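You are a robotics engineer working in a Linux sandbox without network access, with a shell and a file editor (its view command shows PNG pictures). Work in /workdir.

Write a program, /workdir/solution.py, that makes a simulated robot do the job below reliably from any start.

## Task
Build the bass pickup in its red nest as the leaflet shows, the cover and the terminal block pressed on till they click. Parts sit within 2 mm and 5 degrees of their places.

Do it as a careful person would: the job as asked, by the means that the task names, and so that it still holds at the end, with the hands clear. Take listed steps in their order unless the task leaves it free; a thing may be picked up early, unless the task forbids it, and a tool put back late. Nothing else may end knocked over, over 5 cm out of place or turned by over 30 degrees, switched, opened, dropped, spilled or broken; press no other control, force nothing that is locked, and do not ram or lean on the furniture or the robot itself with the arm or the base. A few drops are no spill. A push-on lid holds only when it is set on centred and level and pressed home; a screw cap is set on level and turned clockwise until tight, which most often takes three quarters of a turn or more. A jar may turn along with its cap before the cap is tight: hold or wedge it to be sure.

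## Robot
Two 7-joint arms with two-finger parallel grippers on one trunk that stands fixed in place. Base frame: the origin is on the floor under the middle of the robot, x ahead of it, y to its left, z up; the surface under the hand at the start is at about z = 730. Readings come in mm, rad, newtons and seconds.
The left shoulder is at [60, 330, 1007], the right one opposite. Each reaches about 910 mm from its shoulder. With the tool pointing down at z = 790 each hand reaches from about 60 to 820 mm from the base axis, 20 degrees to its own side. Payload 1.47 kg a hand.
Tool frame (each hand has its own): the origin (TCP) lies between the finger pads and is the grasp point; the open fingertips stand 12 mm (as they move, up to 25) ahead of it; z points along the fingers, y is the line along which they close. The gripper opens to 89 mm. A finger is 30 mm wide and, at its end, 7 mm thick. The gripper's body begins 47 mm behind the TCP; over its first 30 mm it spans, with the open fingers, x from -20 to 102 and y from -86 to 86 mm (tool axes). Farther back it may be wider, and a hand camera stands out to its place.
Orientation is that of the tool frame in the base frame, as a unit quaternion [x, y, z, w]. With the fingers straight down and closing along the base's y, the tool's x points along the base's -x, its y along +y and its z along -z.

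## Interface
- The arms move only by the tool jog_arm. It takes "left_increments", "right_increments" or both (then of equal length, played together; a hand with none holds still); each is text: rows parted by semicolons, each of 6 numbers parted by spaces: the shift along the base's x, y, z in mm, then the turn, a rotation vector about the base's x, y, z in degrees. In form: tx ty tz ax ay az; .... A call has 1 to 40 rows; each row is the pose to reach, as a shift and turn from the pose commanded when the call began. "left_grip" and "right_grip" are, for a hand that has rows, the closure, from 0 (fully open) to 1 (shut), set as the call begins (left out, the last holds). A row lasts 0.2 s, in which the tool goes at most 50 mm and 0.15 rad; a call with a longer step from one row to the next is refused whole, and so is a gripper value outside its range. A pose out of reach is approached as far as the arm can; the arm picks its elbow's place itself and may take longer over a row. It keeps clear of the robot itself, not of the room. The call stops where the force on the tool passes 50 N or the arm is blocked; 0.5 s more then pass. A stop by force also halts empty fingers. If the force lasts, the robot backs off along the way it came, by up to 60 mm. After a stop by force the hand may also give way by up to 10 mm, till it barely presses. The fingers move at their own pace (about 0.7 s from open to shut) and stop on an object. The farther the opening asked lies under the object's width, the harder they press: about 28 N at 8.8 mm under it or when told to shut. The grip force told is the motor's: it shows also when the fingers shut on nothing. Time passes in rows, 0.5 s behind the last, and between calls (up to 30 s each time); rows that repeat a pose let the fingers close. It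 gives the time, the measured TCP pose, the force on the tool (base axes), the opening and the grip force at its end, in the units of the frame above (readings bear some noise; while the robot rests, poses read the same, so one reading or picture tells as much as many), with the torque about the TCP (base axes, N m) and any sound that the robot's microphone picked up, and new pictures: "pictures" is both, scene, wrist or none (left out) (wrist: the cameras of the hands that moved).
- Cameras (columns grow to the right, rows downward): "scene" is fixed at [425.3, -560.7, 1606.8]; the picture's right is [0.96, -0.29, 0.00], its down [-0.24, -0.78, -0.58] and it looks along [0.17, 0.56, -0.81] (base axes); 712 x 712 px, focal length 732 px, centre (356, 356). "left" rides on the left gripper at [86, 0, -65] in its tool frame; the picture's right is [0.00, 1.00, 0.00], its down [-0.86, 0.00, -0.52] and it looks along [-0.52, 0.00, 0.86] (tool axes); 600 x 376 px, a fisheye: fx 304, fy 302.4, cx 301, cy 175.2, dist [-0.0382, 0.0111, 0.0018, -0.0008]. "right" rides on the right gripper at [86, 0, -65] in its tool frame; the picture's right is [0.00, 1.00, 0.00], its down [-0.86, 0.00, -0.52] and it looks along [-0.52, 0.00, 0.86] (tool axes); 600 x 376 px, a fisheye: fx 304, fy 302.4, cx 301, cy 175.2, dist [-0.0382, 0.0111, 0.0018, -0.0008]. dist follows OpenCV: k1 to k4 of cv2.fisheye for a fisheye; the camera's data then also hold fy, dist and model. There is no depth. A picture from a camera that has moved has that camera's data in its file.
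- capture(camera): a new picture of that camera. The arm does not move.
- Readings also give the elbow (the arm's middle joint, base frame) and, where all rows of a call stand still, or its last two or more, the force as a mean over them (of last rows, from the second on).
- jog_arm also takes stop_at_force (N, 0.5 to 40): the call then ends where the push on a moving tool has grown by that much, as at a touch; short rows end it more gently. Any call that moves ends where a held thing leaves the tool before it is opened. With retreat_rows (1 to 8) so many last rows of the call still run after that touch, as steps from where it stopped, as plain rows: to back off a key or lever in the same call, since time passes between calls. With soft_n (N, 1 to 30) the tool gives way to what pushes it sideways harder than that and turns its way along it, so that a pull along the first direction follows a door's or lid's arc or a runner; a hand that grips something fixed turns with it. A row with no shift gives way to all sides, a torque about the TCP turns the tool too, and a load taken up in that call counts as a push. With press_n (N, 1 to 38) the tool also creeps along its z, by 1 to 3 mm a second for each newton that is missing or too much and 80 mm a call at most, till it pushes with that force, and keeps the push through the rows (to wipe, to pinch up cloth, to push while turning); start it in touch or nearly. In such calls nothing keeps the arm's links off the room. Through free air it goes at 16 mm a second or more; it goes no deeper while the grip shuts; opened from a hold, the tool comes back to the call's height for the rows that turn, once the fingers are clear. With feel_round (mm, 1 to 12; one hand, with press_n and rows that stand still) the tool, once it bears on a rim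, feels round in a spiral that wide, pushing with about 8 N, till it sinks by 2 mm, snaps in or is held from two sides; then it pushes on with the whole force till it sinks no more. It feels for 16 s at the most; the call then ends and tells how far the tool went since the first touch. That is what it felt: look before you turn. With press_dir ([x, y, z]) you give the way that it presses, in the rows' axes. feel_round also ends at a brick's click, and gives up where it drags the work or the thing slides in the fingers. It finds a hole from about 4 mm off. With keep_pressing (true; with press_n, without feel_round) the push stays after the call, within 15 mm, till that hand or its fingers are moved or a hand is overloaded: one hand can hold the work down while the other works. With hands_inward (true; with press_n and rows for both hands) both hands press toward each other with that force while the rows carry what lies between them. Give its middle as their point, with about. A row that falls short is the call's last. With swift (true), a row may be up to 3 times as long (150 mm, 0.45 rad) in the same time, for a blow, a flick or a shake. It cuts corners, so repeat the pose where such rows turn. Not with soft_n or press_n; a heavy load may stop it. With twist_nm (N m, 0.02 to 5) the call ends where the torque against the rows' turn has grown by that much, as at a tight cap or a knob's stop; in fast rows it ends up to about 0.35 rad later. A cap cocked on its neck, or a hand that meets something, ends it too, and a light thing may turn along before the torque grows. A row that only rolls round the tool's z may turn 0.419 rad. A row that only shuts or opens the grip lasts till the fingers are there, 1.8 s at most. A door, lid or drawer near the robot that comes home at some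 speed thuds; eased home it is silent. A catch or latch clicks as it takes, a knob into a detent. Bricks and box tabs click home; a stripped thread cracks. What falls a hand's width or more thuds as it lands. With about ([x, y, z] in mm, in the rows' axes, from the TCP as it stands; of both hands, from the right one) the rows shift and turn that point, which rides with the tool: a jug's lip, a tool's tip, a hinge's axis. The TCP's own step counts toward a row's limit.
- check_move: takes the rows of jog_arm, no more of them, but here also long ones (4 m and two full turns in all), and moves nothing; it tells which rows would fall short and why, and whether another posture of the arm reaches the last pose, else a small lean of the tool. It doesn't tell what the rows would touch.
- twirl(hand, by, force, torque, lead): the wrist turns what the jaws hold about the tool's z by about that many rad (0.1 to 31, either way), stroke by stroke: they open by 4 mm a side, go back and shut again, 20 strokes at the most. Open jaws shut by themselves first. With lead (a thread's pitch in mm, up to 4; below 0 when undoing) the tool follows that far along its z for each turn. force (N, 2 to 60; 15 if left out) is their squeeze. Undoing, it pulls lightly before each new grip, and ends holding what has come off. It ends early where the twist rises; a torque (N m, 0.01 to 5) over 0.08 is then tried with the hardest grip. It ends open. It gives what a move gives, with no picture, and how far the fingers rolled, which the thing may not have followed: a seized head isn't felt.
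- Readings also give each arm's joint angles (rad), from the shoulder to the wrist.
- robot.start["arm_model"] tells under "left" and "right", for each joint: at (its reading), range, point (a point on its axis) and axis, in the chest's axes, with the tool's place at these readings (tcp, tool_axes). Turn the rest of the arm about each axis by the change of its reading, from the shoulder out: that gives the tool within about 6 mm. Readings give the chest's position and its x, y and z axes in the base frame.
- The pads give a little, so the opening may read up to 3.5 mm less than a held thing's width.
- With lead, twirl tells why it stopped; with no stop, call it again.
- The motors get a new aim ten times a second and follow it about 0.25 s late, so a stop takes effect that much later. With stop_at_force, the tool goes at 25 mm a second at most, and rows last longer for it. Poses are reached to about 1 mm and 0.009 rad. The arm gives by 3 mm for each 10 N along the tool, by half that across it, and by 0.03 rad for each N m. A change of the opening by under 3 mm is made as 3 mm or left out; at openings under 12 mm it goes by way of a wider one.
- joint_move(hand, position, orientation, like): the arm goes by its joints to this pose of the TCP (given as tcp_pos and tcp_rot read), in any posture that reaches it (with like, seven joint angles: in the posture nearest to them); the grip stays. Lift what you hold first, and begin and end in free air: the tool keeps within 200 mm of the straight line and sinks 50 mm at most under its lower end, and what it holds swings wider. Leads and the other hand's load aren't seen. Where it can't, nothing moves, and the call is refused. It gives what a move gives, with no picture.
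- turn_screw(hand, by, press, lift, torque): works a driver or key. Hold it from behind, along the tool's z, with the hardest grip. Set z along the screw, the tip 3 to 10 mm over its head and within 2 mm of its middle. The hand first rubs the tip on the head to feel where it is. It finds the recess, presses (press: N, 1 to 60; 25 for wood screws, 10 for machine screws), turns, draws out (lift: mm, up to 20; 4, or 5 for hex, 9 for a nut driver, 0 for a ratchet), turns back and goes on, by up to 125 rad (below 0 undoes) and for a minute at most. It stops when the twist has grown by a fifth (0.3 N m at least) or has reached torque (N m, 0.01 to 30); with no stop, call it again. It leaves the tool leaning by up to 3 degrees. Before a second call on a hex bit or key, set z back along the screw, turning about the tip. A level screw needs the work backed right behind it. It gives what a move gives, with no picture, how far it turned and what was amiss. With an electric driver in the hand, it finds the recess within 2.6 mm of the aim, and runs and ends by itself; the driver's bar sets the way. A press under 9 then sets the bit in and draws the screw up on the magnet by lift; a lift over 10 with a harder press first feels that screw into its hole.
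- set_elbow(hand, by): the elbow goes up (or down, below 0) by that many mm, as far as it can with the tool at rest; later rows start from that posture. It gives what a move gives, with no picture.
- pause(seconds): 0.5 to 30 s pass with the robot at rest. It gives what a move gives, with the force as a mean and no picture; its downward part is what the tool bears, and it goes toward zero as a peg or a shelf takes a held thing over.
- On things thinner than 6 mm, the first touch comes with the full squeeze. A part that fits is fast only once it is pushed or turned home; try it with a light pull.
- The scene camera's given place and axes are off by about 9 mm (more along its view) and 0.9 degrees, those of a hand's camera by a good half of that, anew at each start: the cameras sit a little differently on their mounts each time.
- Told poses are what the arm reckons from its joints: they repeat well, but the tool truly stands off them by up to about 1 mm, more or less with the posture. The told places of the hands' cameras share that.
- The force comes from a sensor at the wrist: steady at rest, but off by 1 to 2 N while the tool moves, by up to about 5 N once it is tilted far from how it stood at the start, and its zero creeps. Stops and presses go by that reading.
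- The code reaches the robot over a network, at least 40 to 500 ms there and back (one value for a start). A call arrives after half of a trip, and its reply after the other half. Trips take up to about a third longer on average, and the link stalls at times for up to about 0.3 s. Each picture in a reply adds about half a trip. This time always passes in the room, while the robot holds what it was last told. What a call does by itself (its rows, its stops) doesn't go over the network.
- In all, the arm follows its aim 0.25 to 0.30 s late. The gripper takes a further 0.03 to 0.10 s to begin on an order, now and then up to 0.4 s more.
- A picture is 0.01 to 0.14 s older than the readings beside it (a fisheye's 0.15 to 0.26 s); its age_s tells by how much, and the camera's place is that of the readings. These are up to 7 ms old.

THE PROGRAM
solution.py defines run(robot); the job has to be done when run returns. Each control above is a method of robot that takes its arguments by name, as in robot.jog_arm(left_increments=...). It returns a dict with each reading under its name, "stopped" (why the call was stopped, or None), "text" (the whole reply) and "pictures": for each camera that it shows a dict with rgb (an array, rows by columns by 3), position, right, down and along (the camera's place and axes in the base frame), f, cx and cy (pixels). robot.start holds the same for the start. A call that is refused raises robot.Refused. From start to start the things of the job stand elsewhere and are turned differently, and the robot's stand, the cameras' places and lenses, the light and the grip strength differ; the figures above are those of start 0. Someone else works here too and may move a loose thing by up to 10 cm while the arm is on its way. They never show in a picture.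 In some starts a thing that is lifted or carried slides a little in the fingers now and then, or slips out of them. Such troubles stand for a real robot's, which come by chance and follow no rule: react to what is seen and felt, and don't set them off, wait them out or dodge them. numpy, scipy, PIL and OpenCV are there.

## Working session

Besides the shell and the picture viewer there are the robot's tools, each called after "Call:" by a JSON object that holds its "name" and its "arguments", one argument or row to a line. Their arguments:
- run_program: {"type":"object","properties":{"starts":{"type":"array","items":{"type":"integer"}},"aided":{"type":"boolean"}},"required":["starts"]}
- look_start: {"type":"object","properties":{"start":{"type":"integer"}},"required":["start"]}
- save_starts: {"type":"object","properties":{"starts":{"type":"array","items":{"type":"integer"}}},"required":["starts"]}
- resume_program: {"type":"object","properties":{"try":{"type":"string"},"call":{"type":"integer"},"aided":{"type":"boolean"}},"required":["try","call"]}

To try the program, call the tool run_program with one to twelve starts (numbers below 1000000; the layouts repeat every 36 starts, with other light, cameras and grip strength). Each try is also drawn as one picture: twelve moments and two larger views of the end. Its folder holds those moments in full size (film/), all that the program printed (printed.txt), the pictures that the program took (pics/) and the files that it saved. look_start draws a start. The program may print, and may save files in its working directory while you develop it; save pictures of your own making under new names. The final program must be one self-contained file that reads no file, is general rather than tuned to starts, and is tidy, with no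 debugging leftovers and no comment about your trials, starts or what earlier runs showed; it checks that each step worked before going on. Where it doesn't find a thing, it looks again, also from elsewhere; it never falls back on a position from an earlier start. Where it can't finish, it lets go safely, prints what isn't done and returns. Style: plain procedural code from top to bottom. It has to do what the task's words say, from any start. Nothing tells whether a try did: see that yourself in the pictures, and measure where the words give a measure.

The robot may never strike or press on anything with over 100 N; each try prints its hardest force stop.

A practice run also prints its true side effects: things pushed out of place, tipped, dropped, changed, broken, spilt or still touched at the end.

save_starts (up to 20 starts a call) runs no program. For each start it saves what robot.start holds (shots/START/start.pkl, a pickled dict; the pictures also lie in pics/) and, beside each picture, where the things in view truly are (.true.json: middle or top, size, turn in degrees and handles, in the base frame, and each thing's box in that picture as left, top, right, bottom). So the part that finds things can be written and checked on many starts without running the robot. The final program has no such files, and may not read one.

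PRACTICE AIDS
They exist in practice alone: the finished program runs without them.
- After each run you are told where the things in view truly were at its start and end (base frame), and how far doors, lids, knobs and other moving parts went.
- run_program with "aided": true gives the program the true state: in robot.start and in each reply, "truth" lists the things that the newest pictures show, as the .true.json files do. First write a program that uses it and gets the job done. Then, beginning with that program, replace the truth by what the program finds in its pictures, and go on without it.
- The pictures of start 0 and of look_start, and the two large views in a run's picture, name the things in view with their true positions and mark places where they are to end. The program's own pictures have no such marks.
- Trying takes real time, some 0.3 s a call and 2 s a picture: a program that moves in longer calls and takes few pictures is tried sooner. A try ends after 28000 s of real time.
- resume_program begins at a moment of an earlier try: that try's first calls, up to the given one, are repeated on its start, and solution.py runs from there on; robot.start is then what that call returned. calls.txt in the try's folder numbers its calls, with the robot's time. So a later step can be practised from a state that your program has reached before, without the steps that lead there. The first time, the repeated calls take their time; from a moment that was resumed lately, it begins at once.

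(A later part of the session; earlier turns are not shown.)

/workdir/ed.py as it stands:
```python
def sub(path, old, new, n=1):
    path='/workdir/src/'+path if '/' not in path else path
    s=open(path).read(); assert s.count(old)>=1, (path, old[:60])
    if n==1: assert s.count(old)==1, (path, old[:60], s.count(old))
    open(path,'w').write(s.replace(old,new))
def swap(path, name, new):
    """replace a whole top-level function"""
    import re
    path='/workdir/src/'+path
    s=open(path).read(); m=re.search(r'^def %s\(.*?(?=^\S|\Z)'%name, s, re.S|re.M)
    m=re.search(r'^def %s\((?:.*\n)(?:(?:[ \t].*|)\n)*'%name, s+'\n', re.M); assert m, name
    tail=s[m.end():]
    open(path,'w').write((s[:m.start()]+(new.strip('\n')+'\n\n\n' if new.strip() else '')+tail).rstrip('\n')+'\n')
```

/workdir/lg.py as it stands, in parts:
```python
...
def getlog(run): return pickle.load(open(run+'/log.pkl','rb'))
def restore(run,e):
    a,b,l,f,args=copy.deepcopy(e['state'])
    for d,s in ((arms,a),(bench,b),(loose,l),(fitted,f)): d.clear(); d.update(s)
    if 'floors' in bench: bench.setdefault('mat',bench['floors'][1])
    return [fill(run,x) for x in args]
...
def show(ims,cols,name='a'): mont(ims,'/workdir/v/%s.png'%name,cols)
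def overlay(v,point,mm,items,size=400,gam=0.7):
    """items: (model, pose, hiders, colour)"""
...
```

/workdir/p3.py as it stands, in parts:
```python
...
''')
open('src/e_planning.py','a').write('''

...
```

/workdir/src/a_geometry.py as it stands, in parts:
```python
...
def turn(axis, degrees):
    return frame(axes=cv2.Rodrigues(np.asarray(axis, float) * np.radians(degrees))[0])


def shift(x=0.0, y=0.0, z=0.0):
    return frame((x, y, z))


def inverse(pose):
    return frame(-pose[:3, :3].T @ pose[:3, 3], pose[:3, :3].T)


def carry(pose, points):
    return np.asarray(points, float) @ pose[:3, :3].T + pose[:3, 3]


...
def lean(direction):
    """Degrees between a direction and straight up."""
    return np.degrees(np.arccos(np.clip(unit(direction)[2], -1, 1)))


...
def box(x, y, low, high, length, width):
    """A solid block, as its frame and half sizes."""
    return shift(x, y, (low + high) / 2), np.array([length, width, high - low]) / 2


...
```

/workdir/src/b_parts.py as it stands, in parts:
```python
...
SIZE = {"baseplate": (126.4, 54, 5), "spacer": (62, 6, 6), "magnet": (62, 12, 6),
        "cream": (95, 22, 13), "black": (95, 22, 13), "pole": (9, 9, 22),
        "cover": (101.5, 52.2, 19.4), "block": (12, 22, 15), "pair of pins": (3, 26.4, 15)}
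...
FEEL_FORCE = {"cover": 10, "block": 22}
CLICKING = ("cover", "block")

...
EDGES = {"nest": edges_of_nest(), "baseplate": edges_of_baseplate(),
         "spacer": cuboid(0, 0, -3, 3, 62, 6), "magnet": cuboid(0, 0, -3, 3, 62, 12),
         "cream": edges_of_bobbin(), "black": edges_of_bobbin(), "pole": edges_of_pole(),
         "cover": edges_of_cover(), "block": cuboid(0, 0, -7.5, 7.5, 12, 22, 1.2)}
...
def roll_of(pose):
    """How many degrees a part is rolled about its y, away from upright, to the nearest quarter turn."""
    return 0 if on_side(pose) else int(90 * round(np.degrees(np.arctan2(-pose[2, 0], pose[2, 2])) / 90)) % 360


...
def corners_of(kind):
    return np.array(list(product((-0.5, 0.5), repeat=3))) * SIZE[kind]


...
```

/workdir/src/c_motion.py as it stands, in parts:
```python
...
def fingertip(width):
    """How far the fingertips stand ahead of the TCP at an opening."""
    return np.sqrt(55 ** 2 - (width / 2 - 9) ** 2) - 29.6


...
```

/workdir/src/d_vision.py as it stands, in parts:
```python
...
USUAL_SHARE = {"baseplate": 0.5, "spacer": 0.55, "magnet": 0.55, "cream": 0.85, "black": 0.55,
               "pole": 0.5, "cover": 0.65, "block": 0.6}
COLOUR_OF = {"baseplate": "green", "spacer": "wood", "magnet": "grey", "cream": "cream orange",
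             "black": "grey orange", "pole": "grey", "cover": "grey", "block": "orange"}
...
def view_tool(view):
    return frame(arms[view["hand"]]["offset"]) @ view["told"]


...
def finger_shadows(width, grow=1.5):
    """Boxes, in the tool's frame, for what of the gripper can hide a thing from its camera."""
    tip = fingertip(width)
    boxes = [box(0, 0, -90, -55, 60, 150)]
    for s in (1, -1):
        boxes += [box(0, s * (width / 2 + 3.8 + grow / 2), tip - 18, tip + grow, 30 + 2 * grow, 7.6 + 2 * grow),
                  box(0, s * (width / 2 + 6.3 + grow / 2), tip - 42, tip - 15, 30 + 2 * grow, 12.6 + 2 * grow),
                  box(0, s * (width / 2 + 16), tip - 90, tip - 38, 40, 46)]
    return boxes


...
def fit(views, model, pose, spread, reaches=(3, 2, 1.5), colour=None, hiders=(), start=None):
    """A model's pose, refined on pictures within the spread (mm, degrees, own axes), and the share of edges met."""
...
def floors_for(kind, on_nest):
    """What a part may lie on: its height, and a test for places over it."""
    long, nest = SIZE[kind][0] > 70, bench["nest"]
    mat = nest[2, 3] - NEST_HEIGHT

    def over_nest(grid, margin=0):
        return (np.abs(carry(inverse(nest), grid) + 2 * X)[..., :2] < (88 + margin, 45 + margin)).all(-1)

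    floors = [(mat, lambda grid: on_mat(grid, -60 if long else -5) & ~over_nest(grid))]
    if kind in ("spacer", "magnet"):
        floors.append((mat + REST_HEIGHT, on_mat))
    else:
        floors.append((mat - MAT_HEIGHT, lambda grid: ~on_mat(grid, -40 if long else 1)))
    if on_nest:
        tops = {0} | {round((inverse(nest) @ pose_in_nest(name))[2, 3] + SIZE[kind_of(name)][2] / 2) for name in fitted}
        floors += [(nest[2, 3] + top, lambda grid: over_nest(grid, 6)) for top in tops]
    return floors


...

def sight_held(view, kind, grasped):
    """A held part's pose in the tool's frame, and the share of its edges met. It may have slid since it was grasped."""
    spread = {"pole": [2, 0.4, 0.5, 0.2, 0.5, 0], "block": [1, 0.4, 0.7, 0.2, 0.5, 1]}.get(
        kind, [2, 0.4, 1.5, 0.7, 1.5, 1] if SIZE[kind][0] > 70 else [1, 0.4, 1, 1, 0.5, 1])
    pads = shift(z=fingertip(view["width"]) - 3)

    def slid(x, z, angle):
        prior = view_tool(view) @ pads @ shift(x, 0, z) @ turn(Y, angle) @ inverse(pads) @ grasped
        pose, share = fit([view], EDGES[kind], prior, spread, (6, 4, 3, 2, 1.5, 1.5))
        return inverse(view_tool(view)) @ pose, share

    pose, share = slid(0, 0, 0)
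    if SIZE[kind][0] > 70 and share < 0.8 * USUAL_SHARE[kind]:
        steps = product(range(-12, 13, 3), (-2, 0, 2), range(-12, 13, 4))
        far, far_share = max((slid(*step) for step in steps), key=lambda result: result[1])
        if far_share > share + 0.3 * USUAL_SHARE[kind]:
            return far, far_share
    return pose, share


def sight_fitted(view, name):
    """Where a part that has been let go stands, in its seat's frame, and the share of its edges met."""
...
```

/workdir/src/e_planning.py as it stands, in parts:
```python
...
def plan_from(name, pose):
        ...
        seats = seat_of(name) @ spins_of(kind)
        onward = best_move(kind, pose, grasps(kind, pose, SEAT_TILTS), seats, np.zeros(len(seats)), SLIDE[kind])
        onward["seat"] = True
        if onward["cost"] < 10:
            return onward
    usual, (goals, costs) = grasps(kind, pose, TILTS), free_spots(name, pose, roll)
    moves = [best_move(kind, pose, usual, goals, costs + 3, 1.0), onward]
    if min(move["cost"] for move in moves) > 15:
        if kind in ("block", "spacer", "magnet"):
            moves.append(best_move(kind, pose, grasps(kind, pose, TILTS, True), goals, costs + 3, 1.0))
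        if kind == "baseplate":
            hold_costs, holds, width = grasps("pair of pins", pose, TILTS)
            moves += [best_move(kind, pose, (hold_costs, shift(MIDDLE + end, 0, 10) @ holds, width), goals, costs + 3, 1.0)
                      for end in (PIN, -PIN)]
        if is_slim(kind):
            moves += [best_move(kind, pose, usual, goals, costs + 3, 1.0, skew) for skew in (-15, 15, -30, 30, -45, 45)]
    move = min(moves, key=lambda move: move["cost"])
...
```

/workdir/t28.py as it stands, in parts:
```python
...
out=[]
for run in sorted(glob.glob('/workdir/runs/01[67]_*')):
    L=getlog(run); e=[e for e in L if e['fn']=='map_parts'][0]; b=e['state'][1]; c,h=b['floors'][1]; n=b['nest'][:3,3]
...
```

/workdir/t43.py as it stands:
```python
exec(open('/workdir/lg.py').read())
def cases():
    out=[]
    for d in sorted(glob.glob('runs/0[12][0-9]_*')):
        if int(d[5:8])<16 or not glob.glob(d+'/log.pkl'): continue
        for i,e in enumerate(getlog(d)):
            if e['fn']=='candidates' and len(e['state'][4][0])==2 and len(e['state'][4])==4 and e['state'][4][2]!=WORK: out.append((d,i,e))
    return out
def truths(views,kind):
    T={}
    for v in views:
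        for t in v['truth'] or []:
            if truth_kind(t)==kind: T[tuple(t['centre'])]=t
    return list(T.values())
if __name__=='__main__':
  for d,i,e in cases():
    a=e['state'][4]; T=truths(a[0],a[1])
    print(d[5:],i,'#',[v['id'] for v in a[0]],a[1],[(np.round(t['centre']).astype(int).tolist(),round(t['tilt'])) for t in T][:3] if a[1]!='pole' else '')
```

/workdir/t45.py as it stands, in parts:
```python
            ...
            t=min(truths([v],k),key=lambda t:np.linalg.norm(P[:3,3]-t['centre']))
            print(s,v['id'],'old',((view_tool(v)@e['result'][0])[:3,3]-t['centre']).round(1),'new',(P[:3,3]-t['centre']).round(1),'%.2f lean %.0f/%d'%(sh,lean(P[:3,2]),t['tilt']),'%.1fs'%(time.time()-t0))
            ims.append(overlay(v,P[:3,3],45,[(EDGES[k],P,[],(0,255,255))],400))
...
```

View /workdir/v/a.png

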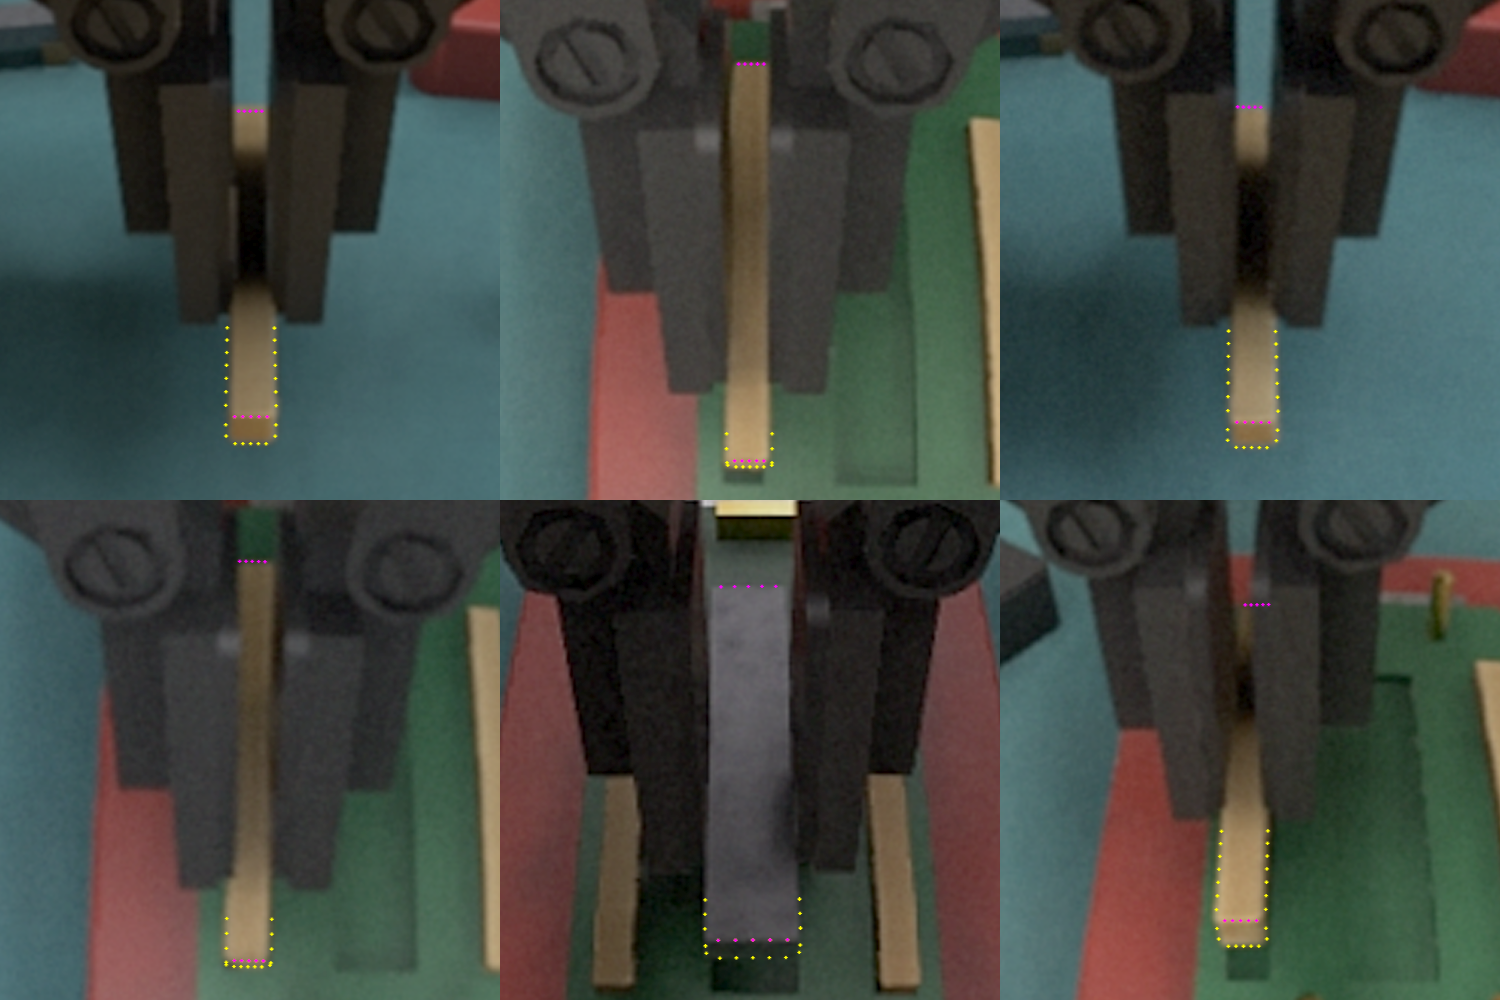

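```bash
cd /workdir && python3 - <<'EOF'
from ed import *
sub('src/d_vision.py','''    tip = fingertip(width)
    boxes = [box(0, 0, -90, -55, 60, 150)]''','''    tip, gap = fingertip(width), max(width / 2 - 7, min(width / 2 - 0.75, 5))
    boxes = [box(0, 0, -90, -55, 60, 150)]''')
sub('src/d_vision.py','box(0, s * (width / 2 + 16), tip - 90, tip - 38, 40, 46)]','box(0, s * (gap + 23), tip - 90, tip - 38, 40, 46)]')
EOF
cat > t48.py <<'EOF'
exec(open('/workdir/t43.py').read().split("if __name__")[0])
import os
def bar_cases():
    out=[]
    for d in sorted(glob.glob('/workdir/runs/01[3-8]_*')):
        if not glob.glob(d+'/log.pkl'): continue
        last=None
        for e in getlog(d):
            if e['fn']=='take': last=e
            if e['fn']=='sight_held':
                if last is not None and e['state'][4][1] in('spacer','magnet'): out.append((d,e))
                last=None
    return out
def ends_of(k):
    m=EDGES[k]; return m[(np.abs(m[:,0])>30.9)&(np.abs(m[:,4])>0.9)]
def end_shares(v,k,P):
    r=[]
    for s in (1,-1):
        m=ends_of(k); m=m[(m[:,0]*s*(inverse(view_tool(v))@P)[0,0]>0)]
        m=np.vstack([m,m,m])
        r.append(fit([v],m,P,[0.01]*6,(1.5,))[1])
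    return r
if __name__=='__main__':
    C=bar_cases(); print(len(C)); rows=[]
    for d,e in C:
        v,k,g=restore(d,e)[:3]; H,sh=sight_held(v,k,g); P=view_tool(v)@H
        t=min(truths([v],k),key=lambda t:np.linalg.norm(P[:3,3]-t['centre']))
        dt=P[:3,:3].T@(np.array(t['centre'])-P[:3,3])
        rows.append('%s#%d%s %.2f %.2f/%.2f d%.1f,%.1f t%d'%(d[-3:],v['id'],k[0],sh,*end_shares(v,k,P),dt[0],dt[2],t['tilt']))
    for i in range(0,len(rows),4): print(' | '.join(rows[i:i+4]))
EOF
python3 t48.py
```

```text
61
149#35s 0.63 0.64/0.87 d-0.8,0.7 t5 | 149#49s 0.64 0.83/0.72 d-1.3,1.4 t7 | 149#63m 0.49 0.57/0.06 d-1.6,1.4 t1 | 150#45s 0.52 0.62/0.69 d-0.8,2.3 t180
150#59s 0.48 0.63/0.31 d-1.0,1.1 t6 | 150#73m 0.41 0.47/0.49 d0.1,0.7 t0 | 151#51s 0.53 0.72/0.14 d0.9,3.2 t4 | 151#82s 0.46 0.52/0.28 d0.2,2.9 t1
151#97s 0.55 0.61/0.69 d-0.2,2.5 t4 | 151#128s 0.54 0.61/0.43 d-0.1,2.0 t4 | 151#159s 0.59 0.83/0.48 d-0.8,2.2 t1 | 151#190s 0.54 0.58/0.67 d-0.3,2.2 t2
151#221s 0.56 0.59/0.75 d-0.5,2.3 t1 | 151#252s 0.59 0.62/0.92 d-0.6,2.2 t1 | 151#283s 0.57 0.60/0.83 d-0.2,2.1 t5 | 151#314s 0.61 0.68/0.86 d-0.8,2.3 t1
151#345s 0.61 0.70/0.67 d-0.7,1.9 t4 | 151#376s 0.48 0.68/0.13 d-1.0,3.2 t2 | 151#407s 0.47 0.74/0.00 d-0.8,3.6 t2 | 151#438s 0.47 0.62/0.07 d-0.3,2.3 t1
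153#37s 0.48 0.52/0.56 d-1.2,1.1 t1 | 153#50s 0.60 0.71/0.69 d0.6,0.7 t1 | 153#65s 0.57 0.57/0.82 d-0.3,1.4 t3 | 153#79m 0.46 0.48/0.39 d-0.0,1.8 t0
154#35s 0.61 0.83/0.49 d-0.0,0.1 t2 | 154#49s 0.52 0.55/0.66 d-0.9,1.3 t1 | 154#65m 0.55 0.67/0.19 d-0.1,0.4 t1 | 155#36s 0.48 0.74/0.38 d0.0,1.7 t6
155#50s 0.54 0.82/0.06 d-1.9,3.3 t1 | 155#64m 0.63 0.59/0.64 d-0.3,0.5 t0 | 156#37s 0.66 0.73/0.77 d-0.2,1.4 t9 | 156#51s 0.50 0.69/0.39 d-0.5,0.7 t3
156#65m 0.45 0.54/0.30 d0.1,1.5 t1 | 157#39s 0.63 0.77/0.94 d0.3,1.0 t3 | 157#52s 0.47 0.76/0.04 d-0.8,1.8 t1 | 157#67s 0.60 0.53/0.93 d-0.0,1.5 t4
157#88m 0.67 0.61/0.87 d0.7,1.9 t0 | 159#35s 0.61 0.81/0.72 d1.4,1.8 t2 | 159#49s 0.53 0.75/0.09 d-1.2,1.4 t2 | 159#63m 0.58 0.53/0.81 d-0.5,1.7 t0
160#37s 0.49 0.53/0.86 d-0.5,1.1 t4 | 160#50s 0.53 0.58/0.34 d0.3,1.9 t3 | 160#65s 0.43 0.39/0.78 d0.3,0.5 t7 | 160#82m 0.61 0.47/0.79 d1.7,1.0 t0
161#45s 0.70 0.56/0.00 d-0.5,1.3 t7 | 161#59s 0.49 0.62/0.00 d0.9,1.3 t3 | 161#73m 0.60 0.58/0.47 d-1.2,1.1 t0 | 162#35s 0.78 0.94/0.82 d0.9,1.3 t5
162#49s 0.57 0.73/0.52 d-1.1,0.9 t2 | 162#63m 0.58 0.54/0.76 d-0.7,1.1 t0 | 216#62s 0.59 0.74/0.95 d0.0,0.2 t0 | 216#109s 0.62 0.55/0.78 d-1.5,1.5 t90
216#145s 0.29 0.11/0.85 d2.1,10.7 t21 | 216#173m 0.61 0.54/0.49 d3.1,4.0 t1 | 217#61s 0.25 0.02/0.00 d10.1,-3.3 t90 | 217#96s 0.45 0.47/0.00 d-0.1,2.9 t90
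219#75s 0.36 0.48/0.16 d-13.3,10.9 t22 | 219#105s 0.23 0.03/0.24 d1.8,11.6 t22 | 222#73s 0.51 0.47/0.37 d0.1,1.9 t91 | 222#119s 0.48 0.65/0.25 d-0.8,1.8 t1
222#144s 0.56 0.73/0.01 d-0.1,2.6 t3
```

```bash
cd /workdir && cat > t47.py <<'EOF'
exec(open('/workdir/t48.py').read().split("if __name__")[0])
ims=[]
want={'149#63','151#51','151#407','155#50','157#52','159#49','161#45','161#59','222#144','154#65','217#96','219#75'}
for d,e in bar_cases():
    if '%s#%d'%(d[-3:],e['state'][4][0]['id']) in want:
        v,k,g=restore(d,e)[:3]; H,sh=sight_held(v,k,g); P=view_tool(v)@H
        im=overlay(v,P[:3,3],38,[(EDGES[k][::1],P,[],(0,255,255))],380)
        cv2.putText(im,'%s#%d'%(d[-3:],v['id']),(3,14),0,0.5,(255,255,255),1); ims.append(im)
show(ims,4)
EOF
python3 t47.py
```

```text
Traceback (most recent call last):
  File "/workdir/t47.py", line 1, in <module>
    exec(open('/workdir/t48.py').read().split("if __name__")[0])
    ~~~~^^^^^^^^^^^^^^^^^^^^^^^^^^^^^^^^^^^^^^^^^^^^^^^^^^^^^^^^
  File "<string>", line 1
    exec(open('/workdir/t43.py').read().split("
                                              ^
SyntaxError: unterminated string literal (detected at line 1)
```

View /workdir/v/a.png

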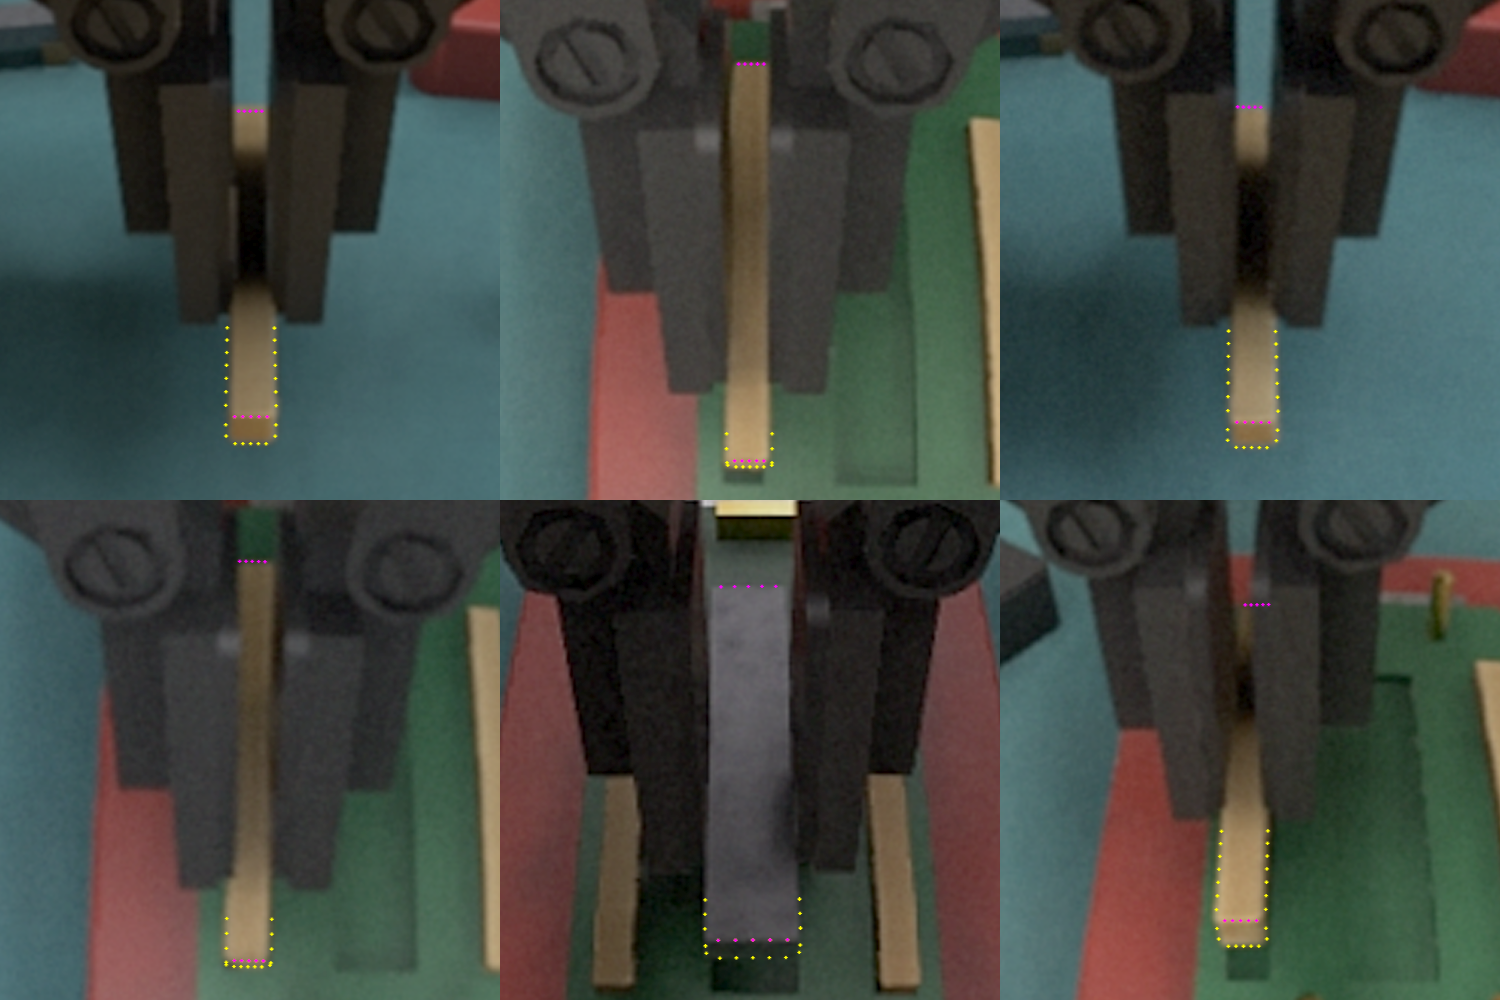

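```bash
cd /workdir && python3 - <<'EOF'
a=open('t43.py').read().split("if __name__")[0]
b=open('t48.py').read().split("\nif __name__")[0].split('\n',1)[1]
open('lg2.py','w').write(a+b+'\n')
s=open('t47.py').read().split('\n',1)[1]
open('t47.py','w').write("exec(open('/workdir/lg2.py').read())\n"+s)
EOF
python3 t47.py && python3 -c "
import cv2; print(cv2.imread('/workdir/v/a.png').shape)"
```

```text
(1140, 1520, 3)
```

View /workdir/v/a.png

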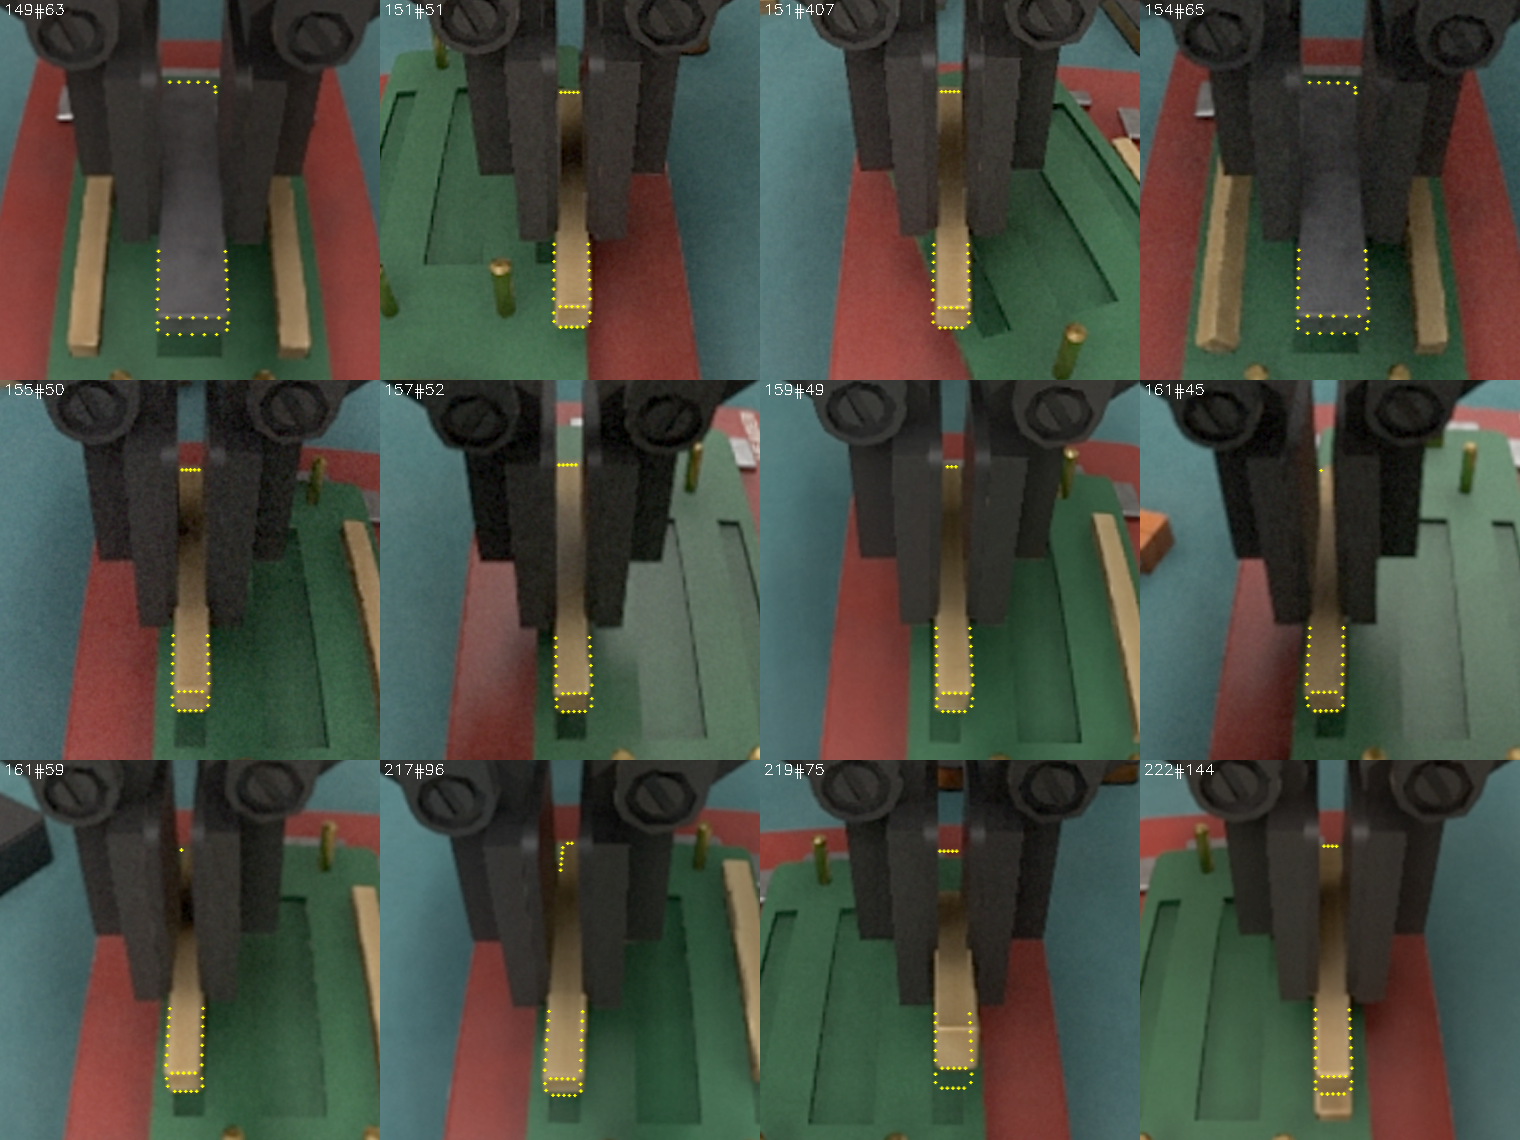

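```bash
cd /workdir && cat > t49.py <<'EOF'
exec(open('/workdir/lg2.py').read())
import sys
bad={'216#145','217#61','219#75','219#105','216#173'}
C=[(d,e) for d,e in bar_cases() if not(d[-3:]=='151' and e['state'][4][0]['id']>130)]
def variant(v,k,g,xs,margin,rep):
    spread=[1,0.4,1,1,0.5,1]
    model=np.vstack([EDGES[k]]+[ends_of(k)]*rep)
    def slid(x):
        pose,share=fit([v],model,view_tool(v)@g@shift(x),spread,(6,4,3,2,1.5,1.5))
        return inverse(view_tool(v))@pose,share
    p,s=slid(0)
    if xs:
        q,t=max((slid(x) for x in xs),key=lambda r:r[1])
        if t>s+margin: return q,t
    return p,s
V={'single':((),0,0),'multi':((-6,-3,3,6),0.05,0),'multi_ends':((-6,-3,3,6),0.05,1),'multi.02':((-6,-3,3,6),0.02,1)}
res={n:[] for n in V}
for d,e in C:
    tag='%s#%d'%(d[-3:],e['state'][4][0]['id'])
    if tag in bad: continue
    v,k,g=restore(d,e)[:3]; H,_=sight_held(v,k,g)
    for n,a in V.items():
        row=[]
        for x in (0,-2,2,-4,4,-6,6):
            q,s=variant(v,k,H@shift(x) if x else g,*a)
            row.append((abs((inverse(H)@q)[0,3]),s))
        res[n].append(row)
        if row[0][0]>1: print(n,tag,'changed',np.round(row[0],2))
for n in V:
    r=np.array(res[n]); print(n,'>1.5mm:',(r[...,0]>1.5).mean(0).round(2),' and share>0.4:',((r[...,0]>1.5)&(r[...,1]>0.4)).mean(0).round(2),'min share',r[:,0,1].min().round(2))
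EOF
time python3 t49.py
```

```text
multi_ends 149#63 changed [3.57 0.6 ]
multi.02 149#63 changed [3.57 0.6 ]
multi 150#73 changed [3.68 0.5 ]
multi_ends 150#73 changed [3.73 0.52]
multi.02 150#73 changed [3.73 0.52]
multi.02 151#128 changed [1.23 0.59]
multi.02 153#79 changed [1.17 0.51]
multi 154#65 changed [3.44 0.62]
multi_ends 154#65 changed [3.46 0.62]
multi.02 154#65 changed [3.46 0.62]
multi.02 155#50 changed [1.01 0.61]
multi.02 156#65 changed [2.9 0.5]
multi 159#49 changed [4.5  0.61]
multi.02 217#96 changed [3.27 0.47]
multi 222#119 changed [4.33 0.55]
multi.02 222#119 changed [4.27 0.52]
single >1.5mm: [0.   0.26 0.3  1.   1.   1.   1.  ]  and share>0.4: [0.   0.15 0.3  0.48 0.76 0.3  0.57] min share 0.41
multi >1.5mm: [0.09 0.15 0.2  0.15 0.24 0.04 0.2 ]  and share>0.4: [0.09 0.15 0.2  0.15 0.24 0.04 0.2 ] min share 0.43
multi_ends >1.5mm: [0.07 0.11 0.2  0.09 0.26 0.04 0.17]  and share>0.4: [0.07 0.11 0.2  0.09 0.26 0.04 0.17] min share 0.44
multi.02 >1.5mm: [0.13 0.13 0.15 0.09 0.22 0.02 0.13]  and share>0.4: [0.13 0.13 0.15 0.09 0.22 0.02 0.13] min share 0.46
real	0m44.921s
user	0m45.005s
sys	0m0.108s
```

```bash
cd /workdir && cat > t49.py <<'EOF'
exec(open('/workdir/lg2.py').read())
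import sys
bad={'216#145','217#61','219#75','219#105','216#173'}
C=[(d,e) for d,e in bar_cases() if not(d[-3:]=='151' and e['state'][4][0]['id']>130)]
def variant(v,k,g,r1,r2,rep):
    spread=[1,0.4,1,1,0.5,1]
    model=np.vstack([EDGES[k]]+[ends_of(k)]*rep)
    P=view_tool(v)@g
    P=fit([v],model,P,[5,0,0,0,0,0],r1,COLOUR_OF[k])[0]
    pose,share=fit([v],EDGES[k],P,spread,r2)
    return inverse(view_tool(v))@pose,share
V={'a':((16,10,6,3),(3,2,1.5,1.5),0),'b':((20,12,6,3),(2.5,2,1.5),1),'c':((30,15,6,3),(3,2,1.5,1.5),1)}
res={n:[] for n in V}
for d,e in C:
    tag='%s#%d'%(d[-3:],e['state'][4][0]['id'])
    v,k,g=restore(d,e)[:3]
    if tag in bad:
        print(tag,[(round((inverse(g)@q)[0,3],1),round(s,2)) for q,s in (variant(v,k,g,*a) for a in V.values())]); continue
    H,_=sight_held(v,k,g)
    for n,a in V.items():
        row=[]
        for x in (0,-2,2,-4,4,-6,6):
            q,s=variant(v,k,H@shift(x) if x else g,*a)
            row.append((abs((inverse(H)@q)[0,3]),s))
        res[n].append(row)
        if np.max(row,0)[0]>1.5 and n=='b': print(n,tag,k,np.round(row,1)[:,0])
for n in V:
    r=np.array(res[n]); print(n,'>1.5mm:',(r[...,0]>1.5).mean(0).round(2),'shares',np.sort(r[:,0,1])[:6].round(2))
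EOF
time python3 t49.py
```

```text
b 153#37 spacer [0.1 0.2 3.6 0.2 3.6 0.2 3.6]
b 157#39 spacer [0.1 0.  3.5 0.  3.5 0.  3.5]
b 160#37 spacer [0.  0.1 0.1 0.1 3.6 0.1 3.6]
b 216#62 spacer [0.  0.  3.7 0.  3.7 0.  3.7]
216#145 [(np.float64(1.1), 0.27), (np.float64(1.1), 0.27), (np.float64(1.1), 0.27)]
216#173 [(np.float64(-0.5), 0.56), (np.float64(-0.5), 0.59), (np.float64(-0.5), 0.56)]
217#61 [(np.float64(-4.0), 0.25), (np.float64(-4.0), 0.27), (np.float64(12.2), 0.46)]
219#75 [(np.float64(5.8), 0.42), (np.float64(5.8), 0.42), (np.float64(5.8), 0.42)]
219#105 [(np.float64(2.1), 0.26), (np.float64(2.1), 0.26), (np.float64(2.1), 0.26)]
b 222#119 spacer [5.1 5.2 5.2 5.2 5.2 5.2 5.2]
b 222#144 spacer [5.9 5.8 5.8 5.8 0.2 5.8 0.2]
a >1.5mm: [0.04 0.04 0.07 0.04 0.09 0.07 0.11] shares [0.33 0.4  0.41 0.41 0.42 0.45]
b >1.5mm: [0.04 0.04 0.11 0.04 0.11 0.04 0.11] shares [0.32 0.4  0.41 0.42 0.43 0.45]
c >1.5mm: [0.04 0.04 0.11 0.04 0.13 0.04 0.13] shares [0.33 0.4  0.41 0.41 0.42 0.45]
real	0m11.901s
user	0m11.846s
sys	0m0.248s
```

```bash
cd /workdir && python3 - <<'EOF'
from ed import *
swap('src/d_vision.py','sight_held','''def sight_held(view, kind, grasped):
    """A held part's pose in the tool's frame, and the share of its edges met. It may have slid since it was grasped."""
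    spread = {"pole": [2, 0.4, 0.5, 0.2, 0.5, 0], "block": [1, 0.4, 0.7, 0.2, 0.5, 1]}.get(
        kind, [1, 0.4, 1, 1, 0.5, 1] if kind in BARS else [2, 0.4, 1.5, 0.7, 1.5, 1])
    pads = shift(z=fingertip(view["width"]) - 3)

    def slid(x, z, angle):
        prior = view_tool(view) @ pads @ shift(x, 0, z) @ turn(Y, angle) @ inverse(pads) @ grasped
        if kind in BARS:
            prior, _ = fit([view], EDGES[kind], prior, [5, 0, 0, 0, 0, 0], (18, 10, 6, 3), COLOUR_OF[kind] + " orange")
        pose, share = fit([view], EDGES[kind], prior, spread, (6, 4, 3, 2, 1.5, 1.5)[2 * (kind in BARS):])
        return inverse(view_tool(view)) @ pose, share

    pose, share = slid(0, 0, 0)
    if SIZE[kind][0] > 70 and share < 0.8 * USUAL_SHARE[kind]:
        steps = product(range(-12, 13, 3), (-2, 0, 2), range(-12, 13, 4))
        far, far_share = max((slid(*step) for step in steps), key=lambda result: result[1])
        if far_share > share + 0.3 * USUAL_SHARE[kind]:
            return far, far_share
    return pose, share
''')
sub('src/b_parts.py','CLICKING = ("cover", "block")','BARS, CLICKING = ("spacer", "magnet"), ("cover", "block")')
sub('src/d_vision.py','if kind in ("spacer", "magnet"):','if kind in BARS:')
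sub('src/e_planning.py','if kind in ("block", "spacer", "magnet"):','if kind in ("block", *BARS):')
EOF
cat lib.py | head -20; cat > t50.py <<'EOF'
exec(open('/workdir/lg2.py').read())
import sys,collections
# first in-hand sighting of every grasp, with the prior slid by known amounts
bad={'216#145','217#61','219#75','219#105','216#173','151#37'}
res=collections.defaultdict(list); n=collections.Counter()
for d in sorted(glob.glob('/workdir/runs/01[3-8]_*')):
    if not glob.glob(d+'/log.pkl'): continue
    last=None; per=collections.Counter()
    for e in getlog(d):
        if e['fn']=='take': last=e
        if e['fn']!='sight_held': continue
        first,last=last is not None,None
        k=e['state'][4][1]; tag='%s#%d'%(d[-3:],e['state'][4][0]['id'])
        if not first or k not in sys.argv[1:] or per[k]>=3: continue
        per[k]+=1
        v,k,g=restore(d,e)[:3]; H,s0=sight_held(v,k,g)
        if tag in bad: print(tag,k,'%.2f'%s0); continue
        row=[(0,s0)]
        T=lambda x,z,a:shift(x,0,z+20)@turn(Y,a)@shift(z=-20)
        for p in ((-2,0,0),(2,0,0),(-4,0,0),(4,0,0),(0,-2,0),(0,2,0),(0,0,-4),(0,0,4)):
            q,s=sight_held(v,k,T(*p)@H); er=carry(inverse(H)@q,corners_of(k))-corners_of(k)
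            row.append((np.abs(er[:,:2]).max() if not roll_of(view_tool(v)@H) else 0,s))
        res[k].append(row)
for k in res:
    r=np.array(res[k]); print(k,len(r),'>1.5mm:',(r[:,1:,0]>1.5).mean(0).round(2),'shares',np.sort(r[:,0,1])[:5].round(2))
EOF
time python3 t50.py spacer magnet pole block
```

```text
import glob as _g
for _f in sorted(_g.glob('/workdir/src/*.py')): exec(compile(open(_f).read(),_f,'exec'))
exec(open('/workdir/dev_world.py').read())
np.set_printoptions(precision=2,suppress=True,linewidth=200)
216#145 spacer 0.29
216#173 magnet 0.61
217#61 spacer 0.25
219#75 spacer 0.36
219#105 spacer 0.23
spacer 34 >1.5mm: [0.18 0.32 1.   1.   0.   0.   0.   0.  ] shares [0.43 0.45 0.46 0.47 0.48]
magnet 11 >1.5mm: [0.36 0.18 1.   1.   0.   0.   0.09 0.  ] shares [0.41 0.45 0.46 0.49 0.55]
pole 33 >1.5mm: [0.   0.   0.58 0.64 0.42 0.58 0.33 0.18] shares [0.29 0.36 0.37 0.38 0.39]
block 28 >1.5mm: [0.04 0.04 0.71 0.68 0.04 0.04 0.   0.  ] shares [0.18 0.4  0.42 0.55 0.56]Traceback (most recent call last):
  File "<stdin>", line 2, in <module>
  File "/workdir/ed.py", line 10, in swap
    s=open(path).read(); m=re.search(r'^def %s\(.*?(?=^\S|\Z)'%name, s, re.S|re.M)
      ~~~~^^^^^^
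FileNotFoundError: [Errno 2] No such file or directory: '/workdir/src/src/d_vision.py'

real	0m10.293s
user	0m10.198s
sys	0m0.152s
```

```bash
cd /workdir && cat ed.py; grep -n "gap + 23\|> 70 and share" src/d_vision.py
```

```text
def sub(path, old, new, n=1):
    path='/workdir/src/'+path if '/' not in path else path
    s=open(path).read(); assert s.count(old)>=1, (path, old[:60])
    if n==1: assert s.count(old)==1, (path, old[:60], s.count(old))
    open(path,'w').write(s.replace(old,new))
def swap(path, name, new):
    """replace a whole top-level function"""
    import re
    path='/workdir/src/'+path
    s=open(path).read(); m=re.search(r'^def %s\(.*?(?=^\S|\Z)'%name, s, re.S|re.M)
    m=re.search(r'^def %s\((?:.*\n)(?:(?:[ \t].*|)\n)*'%name, s+'\n', re.M); assert m, name
    tail=s[m.end():]
    open(path,'w').write((s[:m.start()]+(new.strip('\n')+'\n\n\n' if new.strip() else '')+tail).rstrip('\n')+'\n')
57:                  box(0, s * (gap + 23), tip - 90, tip - 38, 40, 46)]
616:    if SIZE[kind][0] > 70 and share < 0.8 * USUAL_SHARE[kind]:
```

```bash
cd /workdir && sed -i "s|    path='/workdir/src/'+path$|    path='/workdir/src/'+path if '/' not in path else path|" ed.py && python3 - <<'EOF'
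from ed import *
swap('d_vision.py','sight_held','''def sight_held(view, kind, grasped):
    """A held part's pose in the tool's frame, and the share of its edges met. It may have slid since it was grasped."""
    spread = {"pole": [2, 0.4, 0.5, 0.2, 0.5, 0], "block": [1, 0.4, 0.7, 0.2, 0.5, 1]}.get(
        kind, [1, 0.4, 1, 1, 0.5, 1] if kind in BARS else [2, 0.4, 1.5, 0.7, 1.5, 1])
    pads = shift(z=fingertip(view["width"]) - 3)

    def slid(x, z, angle):
        prior = view_tool(view) @ pads @ shift(x, 0, z) @ turn(Y, angle) @ inverse(pads) @ grasped
        if kind in BARS:
            prior, _ = fit([view], EDGES[kind], prior, [5, 0, 0, 0, 0, 0], (18, 10, 6, 3), COLOUR_OF[kind] + " orange")
        pose, share = fit([view], EDGES[kind], prior, spread, (6, 4, 3, 2, 1.5, 1.5)[2 * (kind in BARS):])
        return inverse(view_tool(view)) @ pose, share

    pose, share = slid(0, 0, 0)
    if kind not in BARS and share < (0.8 if SIZE[kind][0] > 70 else 1.2) * USUAL_SHARE[kind]:
        steps = (product(range(-12, 13, 3), (-2, 0, 2), range(-12, 13, 4)) if SIZE[kind][0] > 70
                 else product((-6, -3, 0, 3, 6), (0,), (0,)))
        far, far_share = max((slid(*step) for step in steps), key=lambda result: result[1])
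        if far_share > share + 0.2 * USUAL_SHARE[kind]:
            return far, far_share
    return pose, share
''')
sub('b_parts.py','CLICKING = ("cover", "block")','BARS, CLICKING = ("spacer", "magnet"), ("cover", "block")')
sub('d_vision.py','if kind in ("spacer", "magnet"):','if kind in BARS:')
sub('e_planning.py','if kind in ("block", "spacer", "magnet"):','if kind in ("block", *BARS):')
sub('/workdir/t50.py',"        row=[(0,s0)]","        row=[(0,s0)]\n        if np.linalg.norm((inverse(g)@H)[:3,3])>2.2: print(tag,k,(inverse(g)@H)[:3,3].round(1),'%.2f'%s0,'was %.2f'%e['result'][1])")
EOF
time python3 t50.py spacer magnet pole block
```

```text
154#259 block [ 0.8  0.  -2.6] 0.75 was 0.62
156#258 block [ 0.7  0.  -2.7] 0.79 was 0.60
157#273 block [ 2.6 -2.4  0. ] 0.75 was 0.56
157#287 block [ 1.  -0.  -2.5] 0.88 was 0.73
159#256 block [ 0.4  0.  -2.7] 0.80 was 0.72
160#262 block [-2.3 -0.  -0.2] 0.84 was 0.81
161#256 block [-0.2 -2.9  0.5] 0.61 was 0.61
161#270 block [-0.1 -0.  -2.8] 0.84 was 0.76
182#21 pole [ 3.1  0.  -0.2] 0.43 was 0.43
208#34 pole [ 1.2  0.  -2.7] 0.55 was 0.42
208#49 block [1.6 0.  2.3] 0.57 was 0.42
208#63 block [ 0.6  0.  -2.7] 0.84 was 0.64
212#34 block [ 0.2 -0.  -2.8] 0.80 was 0.59
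216#145 spacer 0.27
216#173 magnet 0.56
217#61 spacer 0.25
219#75 spacer 0.42
219#105 spacer 0.26
222#119 spacer [-4.8  0.   0.1] 0.33 was 0.51
222#144 spacer [-5.9  0.  -0.3] 0.40 was 0.64
spacer 34 >1.5mm: [0.   0.   0.   0.   0.15 0.06 0.21 0.68] shares [0.33 0.4  0.41 0.42 0.45]
magnet 11 >1.5mm: [0.   0.   0.   0.   0.   0.   0.36 0.18] shares [0.41 0.45 0.46 0.5  0.55]
pole 33 >1.5mm: [0.   0.03 0.09 0.12 0.42 0.61 0.52 0.21] shares [0.29 0.36 0.37 0.38 0.39]
block 28 >1.5mm: [0.   0.   0.   0.07 0.   0.18 0.04 0.14] shares [0.4  0.55 0.56 0.57 0.57]
real	0m30.456s
user	0m30.244s
sys	0m0.252s
```

```bash
cd /workdir && python3 - <<'EOF'
from ed import *
sub('d_vision.py','[5, 0, 0, 0, 0, 0], (18, 10, 6, 3)','[4, 0, 0.7, 0, 2, 0], (18, 10, 6, 3)')
EOF
python3 t50.py spacer magnet | tail -9; cat > t47.py <<'EOF'
exec(open('/workdir/lg2.py').read())
ims=[]
want={'154#259','156#258','157#273','157#287','161#256','208#49','208#63','208#34'}
for d in sorted(glob.glob('/workdir/runs/01[67]_*')):
  for e in getlog(d):
    if e['fn']=='sight_held' and '%s#%d'%(d[-3:],e['state'][4][0]['id']) in want:
        v,k,g=restore(d,e)[:3]; H,sh=sight_held(v,k,g); P=view_tool(v)@H; O=view_tool(v)@g
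        t=min(truths([v],k),key=lambda t:np.linalg.norm(P[:3,3]-t['centre']))
        print(d[-3:],v['id'],'prior',(O[:3,3]-t['centre']).round(1),'new',(P[:3,3]-t['centre']).round(1),'lean %.0f/%d'%(lean(P[:3,2]),t['tilt']))
        im=overlay(v,P[:3,3],25,[(EDGES[k],O,[],(255,0,255)),(EDGES[k],P,[],(0,255,255))],380)
        cv2.putText(im,'%s#%d'%(d[-3:],v['id']),(3,14),0,0.5,(255,255,255),1); ims.append(im)
show(ims,4)
EOF
python3 t47.py
```

```text
216#145 spacer 0.28
216#173 magnet 0.61
217#61 spacer 0.23
219#75 spacer 0.43
219#105 spacer 0.26
222#119 spacer [-4.8 -0.1  0. ] 0.38 was 0.51
222#144 spacer [-5.9  0.  -0.3] 0.40 was 0.64
spacer 34 >1.5mm: [0.   0.   0.   0.   0.29 0.35 0.06 0.26] shares [0.36 0.38 0.4  0.44 0.45]
magnet 11 >1.5mm: [0.   0.   0.09 0.   0.09 0.18 0.18 0.  ] shares [0.46 0.47 0.5  0.52 0.54]
154 259 prior [ 0.1 -0.5 -0.1] new [ 0.1 -0.3 -2.9] lean 12/12
156 258 prior [-0.7  0.3  0.4] new [-0.6  0.4 -2.4] lean 12/12
157 273 prior [-0.1 -0.6 -0.6] new [ 2.  -1.8 -3.2] lean 90/90
157 287 prior [ 0.6  0.1 -0.8] new [ 1.   0.1 -3.5] lean 12/12
161 256 prior [-3.2  0.3 -0.3] new [-0.2  0.8 -0.1] lean 90/87
208 34 prior [-0.   0.9 -0.6] new [ 0.8  0.9 -3.4] lean 7/172
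208 49 prior [-0.  -0.3 -0.5] new [-1.2  1.7 -2.2] lean 90/90
208 63 prior [ 0.6 -0.5 -0.5] new [ 0.7 -0.5 -3.3] lean 12/12
```

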